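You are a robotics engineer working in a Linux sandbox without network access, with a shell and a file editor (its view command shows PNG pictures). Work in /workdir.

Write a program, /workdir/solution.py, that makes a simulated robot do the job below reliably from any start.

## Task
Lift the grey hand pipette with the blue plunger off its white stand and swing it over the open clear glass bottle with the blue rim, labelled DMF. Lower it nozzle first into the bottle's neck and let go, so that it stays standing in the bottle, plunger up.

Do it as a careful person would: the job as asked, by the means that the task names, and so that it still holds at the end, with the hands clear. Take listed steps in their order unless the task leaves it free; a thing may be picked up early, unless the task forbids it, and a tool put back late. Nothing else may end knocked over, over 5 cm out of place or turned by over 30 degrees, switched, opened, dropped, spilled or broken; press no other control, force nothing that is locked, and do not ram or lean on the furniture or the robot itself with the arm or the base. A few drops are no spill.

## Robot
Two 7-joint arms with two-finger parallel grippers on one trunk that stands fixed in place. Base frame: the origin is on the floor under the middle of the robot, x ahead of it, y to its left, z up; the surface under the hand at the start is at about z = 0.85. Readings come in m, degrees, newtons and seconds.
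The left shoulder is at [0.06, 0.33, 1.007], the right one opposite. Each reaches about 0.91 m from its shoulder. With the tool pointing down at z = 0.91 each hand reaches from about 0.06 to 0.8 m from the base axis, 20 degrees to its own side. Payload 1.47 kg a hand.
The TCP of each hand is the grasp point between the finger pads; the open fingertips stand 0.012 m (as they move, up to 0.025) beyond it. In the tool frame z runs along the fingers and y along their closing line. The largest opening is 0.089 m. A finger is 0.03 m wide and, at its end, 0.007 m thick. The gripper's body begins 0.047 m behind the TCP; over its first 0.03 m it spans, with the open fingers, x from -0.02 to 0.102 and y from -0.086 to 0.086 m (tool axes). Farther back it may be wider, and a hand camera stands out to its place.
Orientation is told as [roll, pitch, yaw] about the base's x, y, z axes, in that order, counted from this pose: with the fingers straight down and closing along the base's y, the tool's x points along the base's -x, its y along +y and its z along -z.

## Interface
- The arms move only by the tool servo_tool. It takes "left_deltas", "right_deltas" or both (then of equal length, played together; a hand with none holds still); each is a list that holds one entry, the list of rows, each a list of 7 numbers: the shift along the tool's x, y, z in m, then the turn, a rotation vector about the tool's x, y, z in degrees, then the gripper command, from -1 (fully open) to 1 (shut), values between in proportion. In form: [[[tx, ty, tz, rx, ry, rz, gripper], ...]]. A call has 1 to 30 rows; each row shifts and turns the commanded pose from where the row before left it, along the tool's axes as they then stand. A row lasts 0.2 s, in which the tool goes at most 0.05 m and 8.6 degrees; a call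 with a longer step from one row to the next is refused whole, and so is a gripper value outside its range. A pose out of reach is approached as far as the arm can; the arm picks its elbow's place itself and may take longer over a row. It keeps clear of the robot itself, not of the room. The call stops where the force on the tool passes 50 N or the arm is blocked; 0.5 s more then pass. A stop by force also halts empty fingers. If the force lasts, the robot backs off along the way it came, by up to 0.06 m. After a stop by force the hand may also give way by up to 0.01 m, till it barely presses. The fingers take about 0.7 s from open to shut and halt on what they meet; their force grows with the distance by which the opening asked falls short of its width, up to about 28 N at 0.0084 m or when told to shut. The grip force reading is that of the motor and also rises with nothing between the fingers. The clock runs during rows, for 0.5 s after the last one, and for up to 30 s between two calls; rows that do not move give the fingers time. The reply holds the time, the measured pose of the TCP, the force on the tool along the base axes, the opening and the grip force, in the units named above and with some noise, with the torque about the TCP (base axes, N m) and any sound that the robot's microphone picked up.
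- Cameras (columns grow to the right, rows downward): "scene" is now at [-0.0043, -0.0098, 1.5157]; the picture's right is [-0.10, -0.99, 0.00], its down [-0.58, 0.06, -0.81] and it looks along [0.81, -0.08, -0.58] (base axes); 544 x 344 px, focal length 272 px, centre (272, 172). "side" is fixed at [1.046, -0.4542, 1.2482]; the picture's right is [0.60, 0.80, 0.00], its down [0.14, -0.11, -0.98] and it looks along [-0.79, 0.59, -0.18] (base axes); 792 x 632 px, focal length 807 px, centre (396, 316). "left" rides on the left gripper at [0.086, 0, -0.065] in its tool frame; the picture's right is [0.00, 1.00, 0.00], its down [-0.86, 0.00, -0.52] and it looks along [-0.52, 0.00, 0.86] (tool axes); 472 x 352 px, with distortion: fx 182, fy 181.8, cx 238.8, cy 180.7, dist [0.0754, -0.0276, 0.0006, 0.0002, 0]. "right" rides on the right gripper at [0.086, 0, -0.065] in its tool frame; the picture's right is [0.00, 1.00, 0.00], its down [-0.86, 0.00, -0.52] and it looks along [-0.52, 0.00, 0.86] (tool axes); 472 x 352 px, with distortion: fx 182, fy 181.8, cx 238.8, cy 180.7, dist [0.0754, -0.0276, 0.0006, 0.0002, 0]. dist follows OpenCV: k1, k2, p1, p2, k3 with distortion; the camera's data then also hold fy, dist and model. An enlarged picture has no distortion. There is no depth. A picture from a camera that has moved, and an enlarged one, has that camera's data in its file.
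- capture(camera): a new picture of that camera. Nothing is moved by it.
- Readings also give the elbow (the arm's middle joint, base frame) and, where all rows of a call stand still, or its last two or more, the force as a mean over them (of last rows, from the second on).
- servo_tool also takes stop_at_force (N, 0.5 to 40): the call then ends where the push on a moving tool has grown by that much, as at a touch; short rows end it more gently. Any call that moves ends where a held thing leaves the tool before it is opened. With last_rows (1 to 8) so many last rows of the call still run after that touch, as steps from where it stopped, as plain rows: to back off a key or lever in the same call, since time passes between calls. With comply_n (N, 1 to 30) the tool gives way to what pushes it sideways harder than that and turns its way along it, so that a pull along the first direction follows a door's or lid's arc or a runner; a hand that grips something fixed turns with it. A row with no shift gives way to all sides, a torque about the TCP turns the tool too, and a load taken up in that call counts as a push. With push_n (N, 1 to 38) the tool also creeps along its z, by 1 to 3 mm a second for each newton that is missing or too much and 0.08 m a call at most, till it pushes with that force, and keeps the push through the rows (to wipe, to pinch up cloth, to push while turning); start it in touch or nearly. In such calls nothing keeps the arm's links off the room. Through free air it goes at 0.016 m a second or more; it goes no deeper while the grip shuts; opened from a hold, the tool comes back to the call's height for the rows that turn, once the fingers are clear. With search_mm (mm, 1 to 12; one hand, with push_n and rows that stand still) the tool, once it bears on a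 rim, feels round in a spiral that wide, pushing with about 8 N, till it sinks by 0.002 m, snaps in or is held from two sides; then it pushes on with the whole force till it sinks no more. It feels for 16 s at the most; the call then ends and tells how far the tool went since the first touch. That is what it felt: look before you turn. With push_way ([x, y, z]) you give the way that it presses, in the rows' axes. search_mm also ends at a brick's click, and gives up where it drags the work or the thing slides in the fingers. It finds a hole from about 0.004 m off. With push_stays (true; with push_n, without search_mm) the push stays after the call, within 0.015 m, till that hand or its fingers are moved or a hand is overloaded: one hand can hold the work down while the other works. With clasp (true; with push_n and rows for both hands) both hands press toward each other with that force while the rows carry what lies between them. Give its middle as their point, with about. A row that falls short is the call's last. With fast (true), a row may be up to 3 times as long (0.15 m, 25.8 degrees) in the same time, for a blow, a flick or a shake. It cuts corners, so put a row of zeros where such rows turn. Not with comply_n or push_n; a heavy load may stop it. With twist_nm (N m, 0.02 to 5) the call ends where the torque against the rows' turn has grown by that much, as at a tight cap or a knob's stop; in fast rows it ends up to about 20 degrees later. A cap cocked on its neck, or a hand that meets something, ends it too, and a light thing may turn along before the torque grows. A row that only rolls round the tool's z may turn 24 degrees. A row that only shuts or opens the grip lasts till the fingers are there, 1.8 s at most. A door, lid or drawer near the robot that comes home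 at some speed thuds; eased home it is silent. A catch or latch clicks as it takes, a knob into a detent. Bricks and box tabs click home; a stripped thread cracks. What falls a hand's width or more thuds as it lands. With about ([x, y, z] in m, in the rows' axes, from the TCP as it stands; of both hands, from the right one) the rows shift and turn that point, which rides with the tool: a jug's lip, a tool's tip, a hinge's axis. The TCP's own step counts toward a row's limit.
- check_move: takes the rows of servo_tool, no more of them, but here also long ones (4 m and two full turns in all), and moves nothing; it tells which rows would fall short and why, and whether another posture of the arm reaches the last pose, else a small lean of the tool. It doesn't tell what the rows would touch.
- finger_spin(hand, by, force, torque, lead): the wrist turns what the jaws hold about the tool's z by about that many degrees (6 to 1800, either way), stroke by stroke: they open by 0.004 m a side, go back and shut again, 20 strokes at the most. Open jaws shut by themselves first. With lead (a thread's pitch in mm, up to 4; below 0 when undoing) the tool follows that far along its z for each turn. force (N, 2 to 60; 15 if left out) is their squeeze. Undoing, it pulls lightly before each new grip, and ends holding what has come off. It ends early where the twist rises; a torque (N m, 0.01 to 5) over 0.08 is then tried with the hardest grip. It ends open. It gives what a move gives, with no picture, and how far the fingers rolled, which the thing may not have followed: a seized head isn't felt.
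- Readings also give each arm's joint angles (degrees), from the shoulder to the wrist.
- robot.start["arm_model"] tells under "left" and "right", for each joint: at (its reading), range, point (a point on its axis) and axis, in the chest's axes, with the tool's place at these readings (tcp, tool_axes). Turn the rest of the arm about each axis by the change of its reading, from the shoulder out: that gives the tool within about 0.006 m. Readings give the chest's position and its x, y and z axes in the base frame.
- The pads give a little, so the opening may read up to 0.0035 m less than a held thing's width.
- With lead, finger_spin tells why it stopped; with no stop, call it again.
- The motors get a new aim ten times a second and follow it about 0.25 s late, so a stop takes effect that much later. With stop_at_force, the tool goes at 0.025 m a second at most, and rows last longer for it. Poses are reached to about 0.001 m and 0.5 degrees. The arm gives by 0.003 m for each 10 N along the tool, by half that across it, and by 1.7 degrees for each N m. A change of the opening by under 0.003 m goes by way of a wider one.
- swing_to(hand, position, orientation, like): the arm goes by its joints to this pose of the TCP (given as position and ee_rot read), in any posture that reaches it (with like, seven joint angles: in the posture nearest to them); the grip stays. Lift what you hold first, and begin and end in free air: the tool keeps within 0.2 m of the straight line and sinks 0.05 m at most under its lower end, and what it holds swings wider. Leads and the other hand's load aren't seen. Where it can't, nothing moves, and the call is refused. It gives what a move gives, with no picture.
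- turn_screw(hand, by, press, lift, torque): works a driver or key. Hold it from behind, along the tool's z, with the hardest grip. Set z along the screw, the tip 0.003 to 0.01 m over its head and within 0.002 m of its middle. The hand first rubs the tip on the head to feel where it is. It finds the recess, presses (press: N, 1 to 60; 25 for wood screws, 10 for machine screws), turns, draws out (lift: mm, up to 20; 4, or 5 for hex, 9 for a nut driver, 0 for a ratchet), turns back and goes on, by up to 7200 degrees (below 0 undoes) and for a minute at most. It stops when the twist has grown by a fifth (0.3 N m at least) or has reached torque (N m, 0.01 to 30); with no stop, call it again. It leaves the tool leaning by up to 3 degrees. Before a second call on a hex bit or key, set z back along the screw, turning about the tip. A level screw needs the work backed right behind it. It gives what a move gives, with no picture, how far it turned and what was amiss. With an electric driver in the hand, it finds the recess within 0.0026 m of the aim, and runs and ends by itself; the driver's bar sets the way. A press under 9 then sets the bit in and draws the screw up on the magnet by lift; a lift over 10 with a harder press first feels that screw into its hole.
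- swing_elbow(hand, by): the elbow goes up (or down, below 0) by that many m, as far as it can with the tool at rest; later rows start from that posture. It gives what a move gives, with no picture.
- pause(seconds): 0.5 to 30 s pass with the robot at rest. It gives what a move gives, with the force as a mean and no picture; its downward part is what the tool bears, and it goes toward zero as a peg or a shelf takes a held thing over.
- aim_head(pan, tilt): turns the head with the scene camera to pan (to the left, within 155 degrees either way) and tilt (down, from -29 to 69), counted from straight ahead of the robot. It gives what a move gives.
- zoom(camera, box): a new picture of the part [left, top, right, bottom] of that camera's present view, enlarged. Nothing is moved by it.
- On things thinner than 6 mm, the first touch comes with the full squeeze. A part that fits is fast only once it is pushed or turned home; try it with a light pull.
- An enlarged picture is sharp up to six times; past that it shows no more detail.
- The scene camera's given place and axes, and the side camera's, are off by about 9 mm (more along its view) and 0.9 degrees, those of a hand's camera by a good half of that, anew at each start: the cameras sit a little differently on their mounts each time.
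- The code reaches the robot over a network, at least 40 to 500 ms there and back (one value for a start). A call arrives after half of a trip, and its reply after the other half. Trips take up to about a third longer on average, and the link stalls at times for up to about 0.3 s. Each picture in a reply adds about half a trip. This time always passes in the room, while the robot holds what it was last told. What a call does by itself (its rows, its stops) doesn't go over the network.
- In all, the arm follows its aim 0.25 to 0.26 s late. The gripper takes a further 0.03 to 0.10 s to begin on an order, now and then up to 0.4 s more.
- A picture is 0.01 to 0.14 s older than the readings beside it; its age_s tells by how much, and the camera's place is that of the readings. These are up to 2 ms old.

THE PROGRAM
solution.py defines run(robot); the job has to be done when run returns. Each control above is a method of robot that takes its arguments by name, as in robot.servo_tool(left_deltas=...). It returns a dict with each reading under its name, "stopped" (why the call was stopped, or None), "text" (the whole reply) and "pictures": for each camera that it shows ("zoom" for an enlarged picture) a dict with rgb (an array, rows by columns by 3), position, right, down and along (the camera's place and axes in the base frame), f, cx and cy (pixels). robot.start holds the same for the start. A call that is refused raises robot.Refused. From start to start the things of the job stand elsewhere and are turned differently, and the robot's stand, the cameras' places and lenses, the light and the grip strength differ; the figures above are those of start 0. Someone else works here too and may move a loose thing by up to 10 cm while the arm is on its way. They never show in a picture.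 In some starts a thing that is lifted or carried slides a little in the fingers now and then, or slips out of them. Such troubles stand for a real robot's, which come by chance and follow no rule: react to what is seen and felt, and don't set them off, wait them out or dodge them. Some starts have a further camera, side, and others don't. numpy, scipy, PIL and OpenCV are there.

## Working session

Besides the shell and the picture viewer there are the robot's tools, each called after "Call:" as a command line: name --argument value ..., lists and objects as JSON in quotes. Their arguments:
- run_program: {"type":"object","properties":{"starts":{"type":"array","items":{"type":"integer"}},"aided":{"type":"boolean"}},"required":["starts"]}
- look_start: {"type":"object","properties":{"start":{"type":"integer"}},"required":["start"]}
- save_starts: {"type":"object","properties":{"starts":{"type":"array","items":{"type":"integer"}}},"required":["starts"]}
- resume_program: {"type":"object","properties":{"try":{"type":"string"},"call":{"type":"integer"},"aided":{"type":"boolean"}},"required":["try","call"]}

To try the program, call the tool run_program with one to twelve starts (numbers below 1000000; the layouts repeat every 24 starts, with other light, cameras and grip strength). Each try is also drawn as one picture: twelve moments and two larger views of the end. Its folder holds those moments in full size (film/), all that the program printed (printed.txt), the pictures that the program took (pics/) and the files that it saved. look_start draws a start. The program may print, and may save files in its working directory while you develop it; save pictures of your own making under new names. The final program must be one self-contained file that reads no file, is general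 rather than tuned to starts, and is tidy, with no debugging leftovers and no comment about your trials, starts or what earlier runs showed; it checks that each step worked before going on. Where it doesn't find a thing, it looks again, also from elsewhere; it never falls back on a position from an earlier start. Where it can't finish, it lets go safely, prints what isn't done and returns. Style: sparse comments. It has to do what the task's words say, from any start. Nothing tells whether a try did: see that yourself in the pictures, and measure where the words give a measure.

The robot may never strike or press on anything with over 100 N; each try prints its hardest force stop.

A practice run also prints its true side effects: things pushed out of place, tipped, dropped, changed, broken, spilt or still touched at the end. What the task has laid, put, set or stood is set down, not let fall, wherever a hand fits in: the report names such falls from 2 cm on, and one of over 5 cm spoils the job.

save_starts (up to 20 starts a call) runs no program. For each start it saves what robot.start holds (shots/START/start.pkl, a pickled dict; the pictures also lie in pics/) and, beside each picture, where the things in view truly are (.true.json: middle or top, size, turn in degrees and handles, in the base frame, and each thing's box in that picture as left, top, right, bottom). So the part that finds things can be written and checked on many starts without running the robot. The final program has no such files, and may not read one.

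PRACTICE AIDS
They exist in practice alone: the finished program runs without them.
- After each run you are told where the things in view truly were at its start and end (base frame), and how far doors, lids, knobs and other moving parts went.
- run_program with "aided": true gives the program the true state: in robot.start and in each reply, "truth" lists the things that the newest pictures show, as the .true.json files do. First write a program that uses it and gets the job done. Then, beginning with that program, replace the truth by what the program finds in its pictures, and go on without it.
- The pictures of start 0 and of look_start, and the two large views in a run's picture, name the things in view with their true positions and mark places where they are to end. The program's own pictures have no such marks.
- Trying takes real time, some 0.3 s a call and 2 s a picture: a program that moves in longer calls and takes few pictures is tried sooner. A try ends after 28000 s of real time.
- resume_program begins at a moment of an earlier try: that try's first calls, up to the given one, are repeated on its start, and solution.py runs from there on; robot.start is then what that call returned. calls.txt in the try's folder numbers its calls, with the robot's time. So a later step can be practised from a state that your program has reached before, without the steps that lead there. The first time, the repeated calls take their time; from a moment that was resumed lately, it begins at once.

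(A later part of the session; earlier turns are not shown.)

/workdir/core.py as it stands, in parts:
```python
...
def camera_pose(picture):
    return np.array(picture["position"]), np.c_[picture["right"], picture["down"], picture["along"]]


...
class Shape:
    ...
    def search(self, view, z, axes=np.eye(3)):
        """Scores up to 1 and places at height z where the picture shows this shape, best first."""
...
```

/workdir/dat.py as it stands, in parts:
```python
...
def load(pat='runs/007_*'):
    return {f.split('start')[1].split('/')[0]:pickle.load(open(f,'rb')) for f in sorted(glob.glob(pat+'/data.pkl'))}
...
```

Call:
run_program --starts '[100,98,109]' --aided true

```text
start 100: the program ran to its end; ended at 50 s after 53 calls; force stops 0; side effects: none; picture: runs/008_start100/film.png
truly, at the start (base frame, m): hand pipette middle [0.55, -0.12, 0.985], turned -90.0 degrees; glass bottle middle [0.659, -0.132, 0.921], turned -2.0 degrees; pipette plunger middle [0.55, -0.12, 1.096], slid to -0.0 (shut 0.0, open 0.014); sample pot cap middle [0.669, 0.054, 0.901], turned -90.0 degrees; glass vial middle [0.72, 0.139, 0.943], turned -77.0 degrees; glass vial middle [0.72, 0.155, 0.943], turned -64.0 degrees; pipette stand middle [0.55, -0.12, 0.959], turned -90.0 degrees; glass vial middle [0.72, 0.171, 0.943], turned -101.0 degrees; glass vial middle [0.72, 0.187, 0.943], turned -88.0 degrees; sample pot middle [0.669, 0.054, 0.877], turned -90.0 degrees; glass vial middle [0.72, 0.203, 0.943], turned -75.0 degrees; glass vial middle [0.741, 0.187, 0.943], turned -85.0 degrees; glass vial middle [0.72, 0.22, 0.943], turned -62.0 degrees; used pipette tip middle [0.617, 0.143, 0.853], turned -160.0 degrees; glass vial middle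 [0.741, 0.203, 0.943], turned -72.0 degrees; glass vial middle [0.72, 0.236, 0.943], turned -99.0 degrees
truly, at the end (base frame, m): hand pipette middle [0.658, -0.133, 0.946], turned 10.0 degrees; glass bottle middle [0.659, -0.132, 0.921], turned -2.0 degrees; pipette plunger middle [0.663, -0.117, 1.055], slid to -0.0 (shut 0.0, open 0.014); pipette stand middle [0.549, -0.119, 0.959], turned -91.0 degrees; tube cap middle [0.7, -0.416, 0.964], turned 175.0 degrees; tube cap middle [0.7, -0.458, 0.964], turned 175.0 degrees; sample tube middle [0.7, -0.416, 0.91], turned 175.0 degrees; tube cap middle [0.7, -0.5, 0.964], turned 175.0 degrees; sample pot cap middle [0.669, 0.054, 0.901], turned -90.0 degrees; sample tube middle [0.7, -0.458, 0.91], turned 175.0 degrees; sample pot middle [0.669, 0.054, 0.877], turned -90.0 degrees
truly, parts that move: pipette plunger slides from 0 (shut) to 14 (open) mm: -0 at the start, -0 to -0 on the way, -0 at the end; tip drawer slides from 0 (shut) to 380 (open) mm: 0 at the start, 0 to 0 on the way, 0 at the end

start 98: the program ran to its end; ended at 68 s after 50 calls; force stops 0; side effects: none; picture: runs/008_start98/film.png
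truly, at the start (base frame, m): hand pipette middle [0.5, -0.17, 0.985], turned -90.0 degrees; glass bottle middle [0.846, 0.124, 0.921], turned -38.0 degrees; pipette plunger middle [0.5, -0.17, 1.096], slid to -0.0 (shut 0.0, open 0.014); glass vial middle [0.67, 0.137, 0.943], turned -88.0 degrees; glass vial middle [0.67, 0.121, 0.943], turned -101.0 degrees; glass vial middle [0.67, 0.153, 0.943], turned -75.0 degrees; glass vial middle [0.67, 0.105, 0.943], turned -64.0 degrees; glass vial middle [0.67, 0.17, 0.943], turned -62.0 degrees; glass vial middle [0.67, 0.089, 0.943], turned -77.0 degrees; glass vial middle [0.67, 0.186, 0.943], turned -99.0 degrees; glass vial middle [0.67, 0.202, 0.943], turned -86.0 degrees; glass vial middle [0.67, 0.218, 0.943], turned -73.0 degrees; used pipette tip middle [0.567, 0.093, 0.853], turned -160.0 degrees; glass vial middle [0.67, 0.234, 0.943], turned -110.0 degrees; sample pot cap middle [0.619, 0.004, 0.901], turned -90.0 degrees; pipette stand middle [0.5, -0.17, 0.959], turned -90.0 degrees
truly, at the end (base frame, m): hand pipette middle [0.844, 0.125, 0.946], turned -95.0 degrees; glass bottle middle [0.846, 0.124, 0.921], turned -38.0 degrees; pipette plunger middle [0.859, 0.112, 1.054], slid to -0.0 (shut 0.0, open 0.014); glass vial middle [0.732, 0.137, 0.943], turned -79.0 degrees; glass vial middle [0.732, 0.153, 0.943], turned -66.0 degrees; glass vial middle [0.732, 0.17, 0.943], turned -103.0 degrees; glass vial middle [0.711, 0.137, 0.943], turned -82.0 degrees; glass vial middle [0.711, 0.153, 0.943], turned -69.0 degrees; glass vial middle [0.732, 0.186, 0.943], turned -90.0 degrees; glass vial middle [0.711, 0.17, 0.943], turned -106.0 degrees; glass vial middle [0.691, 0.137, 0.943], turned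 -85.0 degrees; glass vial middle [0.732, 0.202, 0.943], turned -77.0 degrees; glass vial middle [0.711, 0.186, 0.943], turned -93.0 degrees; glass vial middle [0.691, 0.153, 0.943], turned -72.0 degrees; shaker dial middle [0.949, 0.123, 0.976], turned to 0.0 degrees (shut 0.0, open 140.0); glass vial middle [0.691, 0.17, 0.943], turned -109.0 degrees
truly, parts that move: pipette plunger slides from 0 (shut) to 14 (open) mm: -0 at the start, -0 to -0 on the way, -0 at the end; tip drawer slides from 0 (shut) to 380 (open) mm: 0 at the start, 0 to 0 on the way, 0 at the end; shaker dial turns from 0 (shut) to 140 (open) degrees: 0 at the start, 0 to 0 on the way, 0 at the end

start 109: the program ran to its end; ended at 25 s after 19 calls; force stops 0; side effects: none; picture: runs/008_start109/film.png
truly, at the start (base frame, m): hand pipette middle [0.55, -0.12, 0.985], turned -90.0 degrees; glass bottle middle [0.677, -0.113, 0.921], turned 145.0 degrees; pipette plunger middle [0.55, -0.12, 1.096], slid to -0.0 (shut 0.0, open 0.014); pipette stand middle [0.55, -0.12, 0.959], turned -90.0 degrees; sample pot cap middle [0.669, 0.054, 0.901], turned -90.0 degrees; used pipette tip middle [0.617, 0.143, 0.853], turned -160.0 degrees; glass vial middle [0.72, 0.139, 0.943], turned -77.0 degrees; glass vial middle [0.72, 0.155, 0.943], turned -64.0 degrees; sample pot middle [0.669, 0.054, 0.877], turned -90.0 degrees; glass vial middle [0.72, 0.187, 0.943], turned -88.0 degrees
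truly, at the end (base frame, m): hand pipette middle [0.55, -0.12, 0.985], turned -90.0 degrees; glass bottle middle [0.677, -0.113, 0.921], turned 145.0 degrees; pipette plunger middle [0.55, -0.12, 1.096], slid to -0.0 (shut 0.0, open 0.014); pipette stand middle [0.55, -0.12, 0.959], turned -90.0 degrees; sample pot cap middle [0.669, 0.054, 0.901], turned -90.0 degrees; sample pot middle [0.669, 0.054, 0.877], turned -90.0 degrees; glass vial middle [0.72, 0.139, 0.943], turned -77.0 degrees; used pipette tip middle [0.617, 0.143, 0.853], turned -160.0 degrees; glass vial middle [0.72, 0.155, 0.943], turned -64.0 degrees
truly, parts that move: pipette plunger slides from 0 (shut) to 14 (open) mm: -0 at the start, -0 to -0 on the way, -0 at the end
Not done: this arm cannot take the pipette to the bottle.
```

```bash
cd /workdir && cut -c1-230 runs/008_start100/log.txt; echo; tail -12 runs/008_start109/log.txt | cut -c1-230; grep '#' runs/008_start98/log.txt
```

```text
1 t=3.0 servo_tool l [0.2784, 0.4513, 1.2809] [0.0, 0.0, 0.1] q[42, -38, -29, 86, -22, 127, -175] F[-0.7, 1.1, 0.5] w0.0047 0.1 
2 t=4.7 servo_tool r [0.2792, -0.4509, 1.2823] [0.3, -0.1, 0.0] q[69, -48, -30, 83, -33, 136, -157] F[-0.2, 0.4, 0.0] w0.0036 0.0 
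3 t=6.1 aim_head {'pan': 0, 'tilt': 38}
4 t=None capture {'camera': 'scene'} pipette[0.55, -0.12, 0.985]180  bottle[0.659, -0.132, 0.921]0
5 t=None zoom {'camera': 'scene', 'box': [158, 83, 385, 227]} pipette[0.55, -0.12, 0.985]180  bottle[0.659, -0.132, 0.921]0
6 t=None zoom {'camera': 'scene', 'box': [276, 145, 367, 202]} pipette[0.55, -0.12, 0.985]180  bottle[0.659, -0.132, 0.921]0
   # find scene False 0.22 0.895 0.963 [ 0.5435 -0.1353  1.0773]
7 t=None zoom {'camera': 'scene', 'box': [164, 106, 379, 242]} pipette[0.55, -0.12, 0.985]180  bottle[0.659, -0.132, 0.921]0
8 t=None zoom {'camera': 'scene', 'box': [56, 106, 271, 242]} pipette[0.55, -0.12, 0.985]180  bottle[0.659, -0.132, 0.921]0
9 t=None zoom {'camera': 'scene', 'box': [272, 106, 487, 242]} pipette[0.55, -0.12, 0.985]180  bottle[0.659, -0.132, 0.921]0
10 t=None zoom {'camera': 'left', 'box': [0, 176, 199, 325]} pipette[0.55, -0.12, 0.985]180  bottle[0.659, -0.132, 0.921]0
11 t=None zoom {'camera': 'left', 'box': [4, 225, 83, 284]} pipette[0.55, -0.12, 0.985]180  bottle[0.659, -0.132, 0.921]0
   # find left True 0.22 0.879 0.95 [ 0.6649 -0.1325  0.9945]
   # plans [(np.float64(0.0359), np.float64(40.0), np.float64(0.0)), (np.float64(0.0491), np.float64(2.0), np.float64(-18.0))]
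12 t=11.5 swing_to r [0.42, -0.1023, 1.2564] [0.0, 59.9, -164.8] q[2, -50, 25, 135, 11, 32, 8] F[0.7, -0.8, -0.1] w0.0036 0.0 
13 t=13.7 servo_tool r [0.4139, -0.0933, 1.2081] [-0.3, 70.2, 161.5] q[-26, -70, 53, 135, 7, 39, 45] F[-0.2, 0.8, 0.2] w0.0036 0.0 
14 t=15.3 servo_tool r [0.4133, -0.0938, 1.2089] [-0.3, 70.2, 161.5] q[-26, -70, 53, 135, 7, 39, 45] F[0.8, 0.9, -0.9] w0.089 0.0 
15 t=None zoom {'camera': 'right', 'box': [107, 151, 369, 340]} pipette[0.55, -0.12, 0.985]180  bottle[0.659, -0.132, 0.921]0  stand[0.55, -0.12, 0.959]0
16 t=16.7 servo_tool r [0.4133, -0.0938, 1.2089] [-0.3, 70.2, 161.5] q[-26, -70, 53, 135, 7, 39, 45] F[0.2, -0.1, 0.5] w0.0449 0.1 
17 t=None zoom {'camera': 'right', 'box': [147, 180, 329, 311]} pipette[0.55, -0.12, 0.985]180  bottle[0.659, -0.132, 0.921]0  stand[0.55, -0.12, 0.959]0
   # calibrate 1.0 [-3.295   0.3021  2.2314]
18 t=None zoom {'camera': 'right', 'box': [122, 110, 354, 282]} pipette[0.55, -0.12, 0.985]180  bottle[0.659, -0.132, 0.921]0  stand[0.55, -0.12, 0.959]0
19 t=None zoom {'camera': 'right', 'box': [186, 166, 269, 228]} pipette[0.55, -0.12, 0.985]180  bottle[0.659, -0.132, 0.921]0  stand[0.55, -0.12, 0.959]0
   # find right False 0.14 0.973 0.713 [ 0.5481 -0.1181  1.0647]
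20 t=None zoom {'camera': 'right', 'box': [166, 194, 297, 291]} pipette[0.55, -0.12, 0.985]180  bottle[0.659, -0.132, 0.921]0  stand[0.55, -0.12, 0.959]0
   # facing 0.0 0.881
21 t=None zoom {'camera': 'right', 'box': [140, 113, 302, 233]} pipette[0.55, -0.12, 0.985]180  bottle[0.659, -0.132, 0.921]0  stand[0.55, -0.12, 0.959]0
22 t=None zoom {'camera': 'right', 'box': [182, 146, 260, 205]} pipette[0.55, -0.12, 0.985]180  bottle[0.659, -0.132, 0.921]0  stand[0.55, -0.12, 0.959]0
   # find right True 0.14 0.429 0.537 [ 0.659  -0.1306  0.9898]
   # plan 0.053 -18.0
23 t=19.4 servo_tool r [0.4316, -0.08, 1.0793] [0.0, 74.8, 161.8] q[-26, -72, 70, 148, 0, 24, 68] F[0.7, 0.5, 0.6] w0.0449 0.1 
24 t=None zoom {'camera': 'right', 'box': [174, 96, 301, 191]} pipette[0.55, -0.12, 0.985]180  bottle[0.659, -0.132, 0.921]0  stand[0.55, -0.12, 0.959]0
   # find right False 0.05 0.953 0.988 [ 0.549  -0.1181  1.0642]
25 t=20.5 servo_tool r [0.4798, -0.0956, 1.0402] [-0.6, 75.1, 161.6] q[-38, -68, 77, 148, -5, 12, 76] F[0.4, 0.6, -0.4] w0.0449 0.2 
26 t=None zoom {'camera': 'right', 'box': [144, 70, 332, 209]} pipette[0.55, -0.12, 0.985]180  bottle[0.659, -0.132, 0.921]0  stand[0.55, -0.12, 0.959]0
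   # find right False 0.05 0.91 0.988 [ 0.5492 -0.1185  1.064 ]
27 t=22.4 servo_tool r [0.54, -0.115, 1.0287] [1.0, 75.3, 163.3] q[-53, -66, 82, 144, -6, 2, 75] F[0.3, 1.3, 0.8] w0.0449 0.1 
28 t=23.2 servo_tool r [0.5381, -0.1155, 1.0284] [-0.3, 74.7, 161.6] q[-52, -66, 81, 144, -6, 3, 75] F[0.4, 0.1, 0.4] w0.0449 0.1 
29 t=None zoom {'camera': 'right', 'box': [80, 80, 390, 311]} pipette[0.55, -0.12, 0.985]180  bottle[0.659, -0.132, 0.921]0  stand[0.55, -0.12, 0.959]0
   # find right False 0.05 0.627 0.938 [ 0.5494 -0.1182  1.0644]
30 t=24.7 servo_tool r [0.5381, -0.1157, 1.0284] [-0.2, 74.7, 161.6] q[-52, -66, 81, 144, -6, 3, 75] F[-0.4, -0.8, 0.3] w0.0208 28.0 
31 t=25.5 servo_tool r [0.5393, -0.1149, 1.0331] [-0.3, 74.6, 161.5] q[-52, -65, 81, 144, -6, 3, 75] F[0.2, -0.7, -1.3] w0.0208 27.8 
32 t=26.3 servo_tool r [0.5381, -0.1143, 1.0331] [0.7, 75.2, 162.9] q[-52, -66, 81, 144, -6, 3, 75] F[0.4, -2.0, -1.1] w0.0208 28.1 
33 t=None zoom {'camera': 'right', 'box': [101, 86, 373, 289]} pipette[0.551, -0.118, 0.99]179  bottle[0.659, -0.132, 0.921]0  stand[0.55, -0.12, 0.96]0
   # inspect 0.585 0.938 [ 0.2898  1.5345 39.5734] [-0.3628  0.2833]
34 t=28.0 servo_tool r [0.4844, -0.1159, 1.047] [0.3, 75.2, 162.1] q[-38, -68, 75, 150, -5, 10, 73] F[0.5, 0.1, -0.3] w0.0208 27.5 
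35 t=None zoom {'camera': 'right', 'box': [100, 86, 373, 289]} pipette[0.497, -0.12, 1.004]179  bottle[0.659, -0.132, 0.921]0  stand[0.549, -0.119, 0.959]0
   # inspect 0.65 0.95 [ 0.1072  1.9425 38.801 ] [-0.392   0.1493]
36 t=29.9 servo_tool r [0.482, -0.114, 1.2426] [0.3, 75.1, 162.1] q[-33, -57, 52, 131, -10, 28, 54] F[1.0, 0.5, -1.2] w0.0208 28.1 
37 t=None zoom {'camera': 'right', 'box': [181, 193, 260, 252]} pipette[0.495, -0.118, 1.2]180  bottle[0.659, -0.132, 0.921]0  stand[0.549, -0.119, 0.959]0
   # delivery [0.0277] [90.]
38 t=34.5 servo_tool r [0.6606, -0.1421, 1.2438] [-0.7, 75.3, -90.6] q[137, -71, -72, 68, -15, 70, -58] F[-0.2, -1.1, -1.3] w0.0208 27.5 
39 t=None zoom {'camera': 'right', 'box': [199, 284, 278, 343]} pipette[0.66, -0.127, 1.201]179  bottle[0.659, -0.132, 0.921]0  stand[0.549, -0.119, 0.959]0
   # find right True 0.045 0.962 1.0 [ 0.6574 -0.132   0.9926]
40 t=None zoom {'camera': 'right', 'box': [100, 85, 372, 288]} pipette[0.66, -0.128, 1.201]179  bottle[0.659, -0.132, 0.921]0  stand[0.549, -0.119, 0.959]0
   # inspect 0.64 0.95 [-1.9253  2.4801 38.8419] [ 0.2406 -0.5247]
41 t=35.9 servo_tool r [0.6575, -0.142, 1.1534] [0.0, 75.0, -89.8] q[130, -79, -75, 83, -17, 62, -63] F[0.5, 0.6, -0.8] w0.0208 28.1 
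42 t=None zoom {'camera': 'right', 'box': [188, 263, 289, 338]} pipette[0.658, -0.129, 1.11]180  bottle[0.659, -0.132, 0.921]0  stand[0.549, -0.119, 0.959]0
   # find right True 0.045 0.765 0.85 [ 0.6578 -0.1324  0.9922]
43 t=None zoom {'camera': 'right', 'box': [100, 86, 373, 289]} pipette[0.658, -0.13, 1.11]180  bottle[0.659, -0.132, 0.921]0  stand[0.549, -0.119, 0.959]0
   # inspect 0.644 0.95 [-1.0024  0.7838 38.7577] [ 0.0975 -0.2903]
44 t=40.0 servo_tool r [0.658, -0.1435, 1.0722] [-0.2, 75.0, -90.0] q[126, -85, -80, 90, -20, 58, -68] F[-0.4, 0.4, -0.4] w0.0208 28.3 
45 t=None zoom {'camera': 'right', 'box': [170, 228, 306, 329]} pipette[0.658, -0.131, 1.029]180  bottle[0.659, -0.132, 0.921]0  stand[0.549, -0.119, 0.959]0
   # find right True 0.045 0.305 0.425 [ 0.6575 -0.1315  0.9914]
46 t=None zoom {'camera': 'right', 'box': [100, 86, 373, 289]} pipette[0.658, -0.131, 1.03]180  bottle[0.659, -0.132, 0.921]0  stand[0.549, -0.119, 0.959]0
   # inspect 0.612 0.963 [-1.5403  1.4252 39.4167] [ 0.0053 -0.2971]
47 t=43.1 servo_tool r [0.6575, -0.1443, 1.0155] [-0.2, 75.0, -90.5] q[125, -89, -84, 94, -22, 55, -71] F[-1.0, 0.7, -0.6] w0.0208 27.6 
48 t=44.3 servo_tool r [0.6575, -0.1442, 1.0155] [-0.2, 75.0, -90.5] q[125, -89, -84, 94, -22, 55, -71] F[0.4, 1.0, -1.1] w0.0243 0.1 
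49 t=None zoom {'camera': 'right', 'box': [100, 86, 373, 289]} pipette[0.66, -0.141, 0.949]172  bottle[0.659, -0.132, 0.921]0  stand[0.549, -0.119, 0.959]0
   # inspect 0.879 0.812 [-0.4923  2.4483 15.2935] [-0.7615  7.5633]
50 t=45.9 servo_tool r [0.6575, -0.1443, 1.0154] [-0.2, 75.0, -90.5] q[125, -89, -84, 94, -22, 55, -71] F[-0.5, -0.4, 1.3] w0.0575 0.0 
51 t=47.4 servo_tool r [0.6574, -0.2028, 1.0317] [-0.1, 75.0, -89.9] q[121, -89, -81, 90, -21, 63, -72] F[-0.1, 0.0, 0.0] w0.0575 0.0 
52 t=None zoom {'camera': 'right', 'box': [142, 103, 335, 247]} pipette[0.658, -0.133, 0.946]171  bottle[0.659, -0.132, 0.921]0  stand[0.549, -0.119, 0.959]0
   # end 0.838 1.0 [ 2.676  11.0132 31.4082] [2.9622 8.1112]
53 t=49.6 servo_tool r [0.6575, -0.2013, 1.2421] [-0.3, 74.9, -90.2] q[132, -71, -72, 65, -13, 76, -60] F[-0.3, -0.1, -0.5] w0.0575 0.0 

14 t=None zoom {'camera': 'left', 'box': [147, 180, 329, 311]} pipette[0.55, -0.12, 0.985]180  bottle[0.677, -0.113, 0.921]0  stand[0.55, -0.12, 0.959]0
   # calibrate 1.0 [-5.527   0.2116  7.6227]
15 t=None zoom {'camera': 'left', 'box': [121, 108, 357, 284]} pipette[0.55, -0.12, 0.985]180  bottle[0.677, -0.113, 0.921]0  stand[0.55, -0.12, 0.959]0
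16 t=None zoom {'camera': 'left', 'box': [208, 170, 295, 234]} pipette[0.55, -0.12, 0.985]180  bottle[0.677, -0.113, 0.921]0  stand[0.55, -0.12, 0.959]0
   # find left False 0.14 0.968 0.713 [ 0.5501 -0.1207  1.0659]
17 t=None zoom {'camera': 'left', 'box': [180, 197, 314, 297]} pipette[0.55, -0.12, 0.985]180  bottle[0.677, -0.113, 0.921]0  stand[0.55, -0.12, 0.959]0
   # facing 1.0 0.893
18 t=None zoom {'camera': 'left', 'box': [137, 111, 301, 232]} pipette[0.55, -0.12, 0.985]180  bottle[0.677, -0.113, 0.921]0  stand[0.55, -0.12, 0.959]0
19 t=None zoom {'camera': 'left', 'box': [188, 145, 267, 204]} pipette[0.55, -0.12, 0.985]180  bottle[0.677, -0.113, 0.921]0  stand[0.55, -0.12, 0.959]0
   # find left True 0.14 0.9 0.95 [ 0.6788 -0.1145  0.9923]
   # plan -1.0 -17.0
   # SETBACK this arm cannot take the pipette to the bottle
   # find scene False 0.22 0.948 0.925 [ 0.5112 -0.1796  1.0706]
   # find scene True 0.22 0.863 0.963 [0.8634 0.1122 1.0024]
   # plans [(np.float64(0.0558), np.float64(40.0), np.float64(0.0)), (np.float64(-1.0), np.float64(64.0), np.float64(-18.0))]
   # calibrate 1.0 [-4.35   -4.8625  7.6974]
   # find left False 0.14 0.975 0.675 [ 0.5004 -0.1687  1.0647]
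   # facing 0.0 0.903
   # find left True 0.14 0.851 0.85 [0.8482 0.127  0.9937]
   # plan 0.056 0.0
   # find left False 0.05 0.941 0.988 [ 0.4996 -0.1689  1.0648]
   # find left False 0.05 0.932 0.988 [ 0.4997 -0.1691  1.0646]
   # find left False 0.05 0.665 0.9 [ 0.4998 -0.1691  1.0645]
   # inspect 0.611 0.9 [-0.0185  1.2192 39.4251] [0.2018 0.0099]
   # inspect 0.613 0.938 [-0.1164  0.4435 39.4258] [ 0.1354 -0.445 ]
   # find left True 0.06 0.869 0.975 [0.8471 0.1262 0.9941]
   # delivery [0.031] [0.]
   # find left True 0.045 0.825 0.938 [0.8468 0.1254 0.9928]
   # inspect 0.679 0.925 [ 0.0502  1.8795 38.2083] [-0.217  0.024]
   # find left True 0.045 0.71 0.825 [0.8465 0.1251 0.9926]
   # inspect 0.653 0.938 [-0.0549  0.9995 38.7398] [ 0.0434 -0.3541]
   # find left True 0.045 0.294 0.425 [0.8466 0.125  0.9908]
   # find left True 0.045 0.156 0.0 [0.9193 0.1168 0.9926]
   # inspect 0.552 0.938 [-0.1655  1.0129 40.0019] [-0.3352 -0.1835]
   # inspect 0.855 0.925 [ 4.1882  0.4587 14.8807] [10.4127  0.3873]
   # end 0.806 1.0 [ 7.7458 -8.3054 31.4993] [ 7.0164 -6.5236]
```

View /workdir/runs/008_start100/film.png

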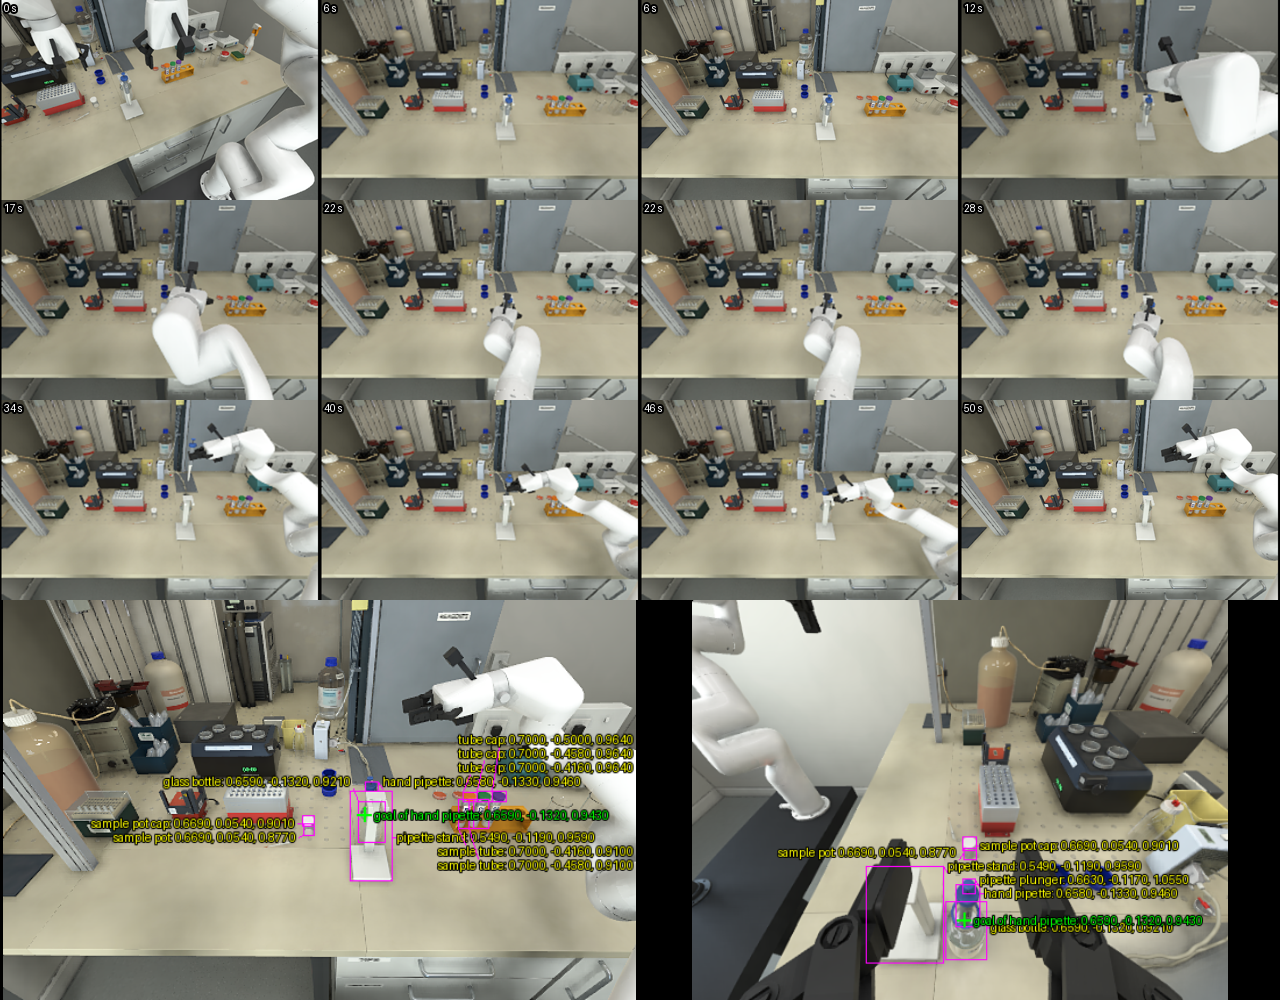

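```bash
cd /workdir && python - <<'E'
from core import *
import pickle,json,re,glob
np.set_printoptions(precision=2,suppress=True,linewidth=200)
def tool(p,e): return np.array(p),Rotation.from_euler('xyz',e,degrees=True).as_matrix()*[-1,1,-1]
for s in range(6):
    st=pickle.load(open(f'shots/{s}/start.pkl','rb'))
    for h in('left','right'):
        p,R=tool(st[h+'_position'],st[h+'_ee_rot']);c,A=camera_pose(st['pictures'][h])
        print(s,h,R.T@(c-p)*1e3,(R.T@A).ravel().round(4).tolist(),[st['pictures'][h][k] for k in('f','cx','cy')])
for run,h in(('008_start100','right'),('008_start98','left')):
    last=None;fs=sorted(glob.glob(f'runs/{run}/pics/*zoom*.json'));k=0
    for l in open(f'runs/{run}/log.txt'):
        m=re.search(r'(servo_tool|swing_to) \w (\[.*?\]) (\[.*?\])',l)
        if m: last=tool(eval(m[2]),eval(m[3]))
        if ' zoom ' in l:
            j=json.load(open(fs[k]));k+=1
            if f"'{h}'" in l: 
                c,A=camera_pose(j);print(l.split()[0],last[1].T@(c-last[0])*1e3,(last[1].T@A)[:,2].round(4).tolist())
print(j)
E
```

```text
0 left [ 85.8   0.  -64.9] [0.0021, -0.8546, -0.5193, 1.0, 0.0021, 0.0006, 0.0005, -0.5193, 0.8546] [182.0, 238.8, 180.7]
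0 right [ 86.6   1.5 -64.5] [0.0021, -0.8547, -0.5191, 1.0, 0.0023, 0.0003, 0.001, -0.5191, 0.8547] [182.0, 238.8, 180.7]
1 left [ 86.2   0.7 -64.6] [-0.0017, -0.8562, -0.5168, 1.0, -0.0016, -0.0004, -0.0005, -0.5168, 0.8562] [182.0, 238.8, 180.7]
1 right [ 87.2  -0.6 -64.4] [-0.0018, -0.8559, -0.5171, 1.0, -0.0018, -0.0006, -0.0004, -0.5171, 0.8559] [182.0, 238.8, 180.7]
2 left [ 85.8   0.4 -64.7] [0.0013, -0.856, -0.517, 1.0, 0.0013, 0.0003, 0.0004, -0.517, 0.856] [182.0, 238.8, 180.7]
2 right [ 87.   -0.1 -64.7] [0.0012, -0.8558, -0.5172, 1.0, 0.0011, 0.0005, 0.0001, -0.5172, 0.8558] [182.0, 238.8, 180.7]
3 left [ 86.8  -0.1 -64.5] [0.0004, -0.8565, -0.5161, 1.0, 0.0002, 0.0005, -0.0003, -0.5161, 0.8565] [182.0, 238.8, 180.7]
3 right [ 86.39  -1.19 -64.65] [0.0005, -0.8565, -0.516, 1.0, 0.0002, 0.0005, -0.0004, -0.516, 0.8565] [182.0, 238.8, 180.7]
4 left [ 86.4   0.4 -64.6] [-0.0001, -0.8565, -0.5162, 1.0, -0.0005, 0.0006, -0.0007, -0.5162, 0.8565] [182.0, 238.8, 180.7]
4 right [ 87.3  -0.5 -64.4] [-0.0006, -0.8565, -0.5162, 1.0, -0.0008, 0.0001, -0.0005, -0.5162, 0.8565] [182.0, 238.8, 180.7]
5 left [ 86.8   0.  -64.7] [0.0019, -0.8561, -0.5167, 1.0, 0.0018, 0.0009, 0.0001, -0.5167, 0.8561] [182.0, 238.8, 180.7]
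5 right [ 86.9  -0.9 -64.7] [0.0014, -0.8563, -0.5166, 1.0, 0.0015, 0.0003, 0.0004, -0.5166, 0.8563] [182.0, 238.8, 180.7]
15 [ 85.97  -0.72 -65.27] [-0.5172, -0.0005, 0.8559]
17 [ 85.97  -0.72 -65.27] [-0.5172, -0.0004, 0.8559]
18 [ 85.97  -0.72 -65.27] [-0.5171, -0.0005, 0.8558]
19 [ 85.97  -0.72 -65.27] [-0.5171, -0.0004, 0.8559]
20 [ 85.97  -0.72 -65.27] [-0.5172, -0.0005, 0.8559]
21 [ 85.97  -0.72 -65.27] [-0.5172, -0.0004, 0.8559]
22 [ 85.97  -0.72 -65.27] [-0.5171, -0.0005, 0.8558]
24 [ 86.04  -0.77 -65.09] [-0.5175, -0.0007, 0.8557]
26 [ 86.13  -0.26 -65.2 ] [-0.5176, -0.0001, 0.8556]
29 [ 85.97  -0.68 -65.48] [-0.5183, 0.0009, 0.8552]
33 [ 86.37  -0.57 -65.36] [-0.5179, -0.0002, 0.8555]
35 [ 85.53  -0.9  -65.41] [-0.5181, -0.0005, 0.8554]
37 [ 86.12  -0.52 -65.62] [-0.5171, -0.0007, 0.8559]
39 [ 86.97  -0.96 -61.79] [-0.5189, -0.0035, 0.8548]
40 [ 86.52  -0.96 -62.29] [-0.5194, -0.0014, 0.8546]
42 [ 86.12  -0.14 -64.18] [-0.5171, -0.0008, 0.8559]
43 [ 85.81   0.06 -64.2 ] [-0.5175, -0.0012, 0.8556]
45 [ 86.52  -0.52 -63.87] [-0.5175, -0.001, 0.8557]
46 [ 86.64  -0.52 -63.8 ] [-0.5176, -0.001, 0.8556]
49 [ 86.32  -0.28 -63.82] [-0.5176, -0.0018, 0.8556]
52 [ 86.1   -0.38 -64.27] [-0.517, 0.0002, 0.856]
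12 [ 86.2   -0.22 -64.72] [-0.5164, -0.0015, 0.8564]
14 [ 86.16  -0.22 -64.82] [-0.5163, -0.0014, 0.8564]
15 [ 86.16  -0.22 -64.82] [-0.5163, -0.0014, 0.8564]
16 [ 86.16  -0.22 -64.82] [-0.5163, -0.0014, 0.8564]
17 [ 86.16  -0.22 -64.82] [-0.5163, -0.0014, 0.8564]
18 [ 86.16  -0.22 -64.82] [-0.5163, -0.0014, 0.8564]
19 [ 86.2   -0.22 -64.72] [-0.5163, -0.0014, 0.8564]
21 [ 85.52  -0.46 -64.44] [-0.5181, -0.0019, 0.8553]
23 [ 85.38  -0.12 -65.11] [-0.5157, -0.0015, 0.8567]
26 [ 86.13  -0.45 -64.82] [-0.5166, -0.0006, 0.8561]
30 [ 86.37  -0.53 -64.86] [-0.5157, -0.0014, 0.8567]
32 [ 86.33  -0.2  -64.96] [-0.5157, -0.0001, 0.8568]
34 [ 86.54   0.1  -64.83] [-0.5175, -0.0007, 0.8557]
36 [ 85.02  -1.25 -64.08] [-0.5175, -0.003, 0.8557]
37 [ 85.26  -0.95 -64.35] [-0.5175, -0.0027, 0.8557]
39 [ 85.93  -0.51 -64.87] [-0.5173, -0.0006, 0.8558]
40 [ 85.64  -0.51 -64.79] [-0.5172, -0.0008, 0.856]
42 [ 86.55  -0.5  -64.91] [-0.5166, 0.0002, 0.8563]
43 [ 86.81  -0.6  -65.09] [-0.5162, 0.0002, 0.8565]
46 [ 86.26  -0.59 -64.84] [-0.5162, -0.0014, 0.8565]
49 [ 86.29  -0.13 -64.97] [-0.5168, -0.0012, 0.8561]
{'position': [0.7362, 0.1251, 1.1332], 'right': [0.0044, -1.0, -0.0015], 'down': [-0.7195, -0.0022, -0.6945], 'along': [0.6944, 0.0042, -0.7195], 'f': 433.0, 'cx': 224.2, 'cy': 180.6, 'age_s': 0.039}
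```

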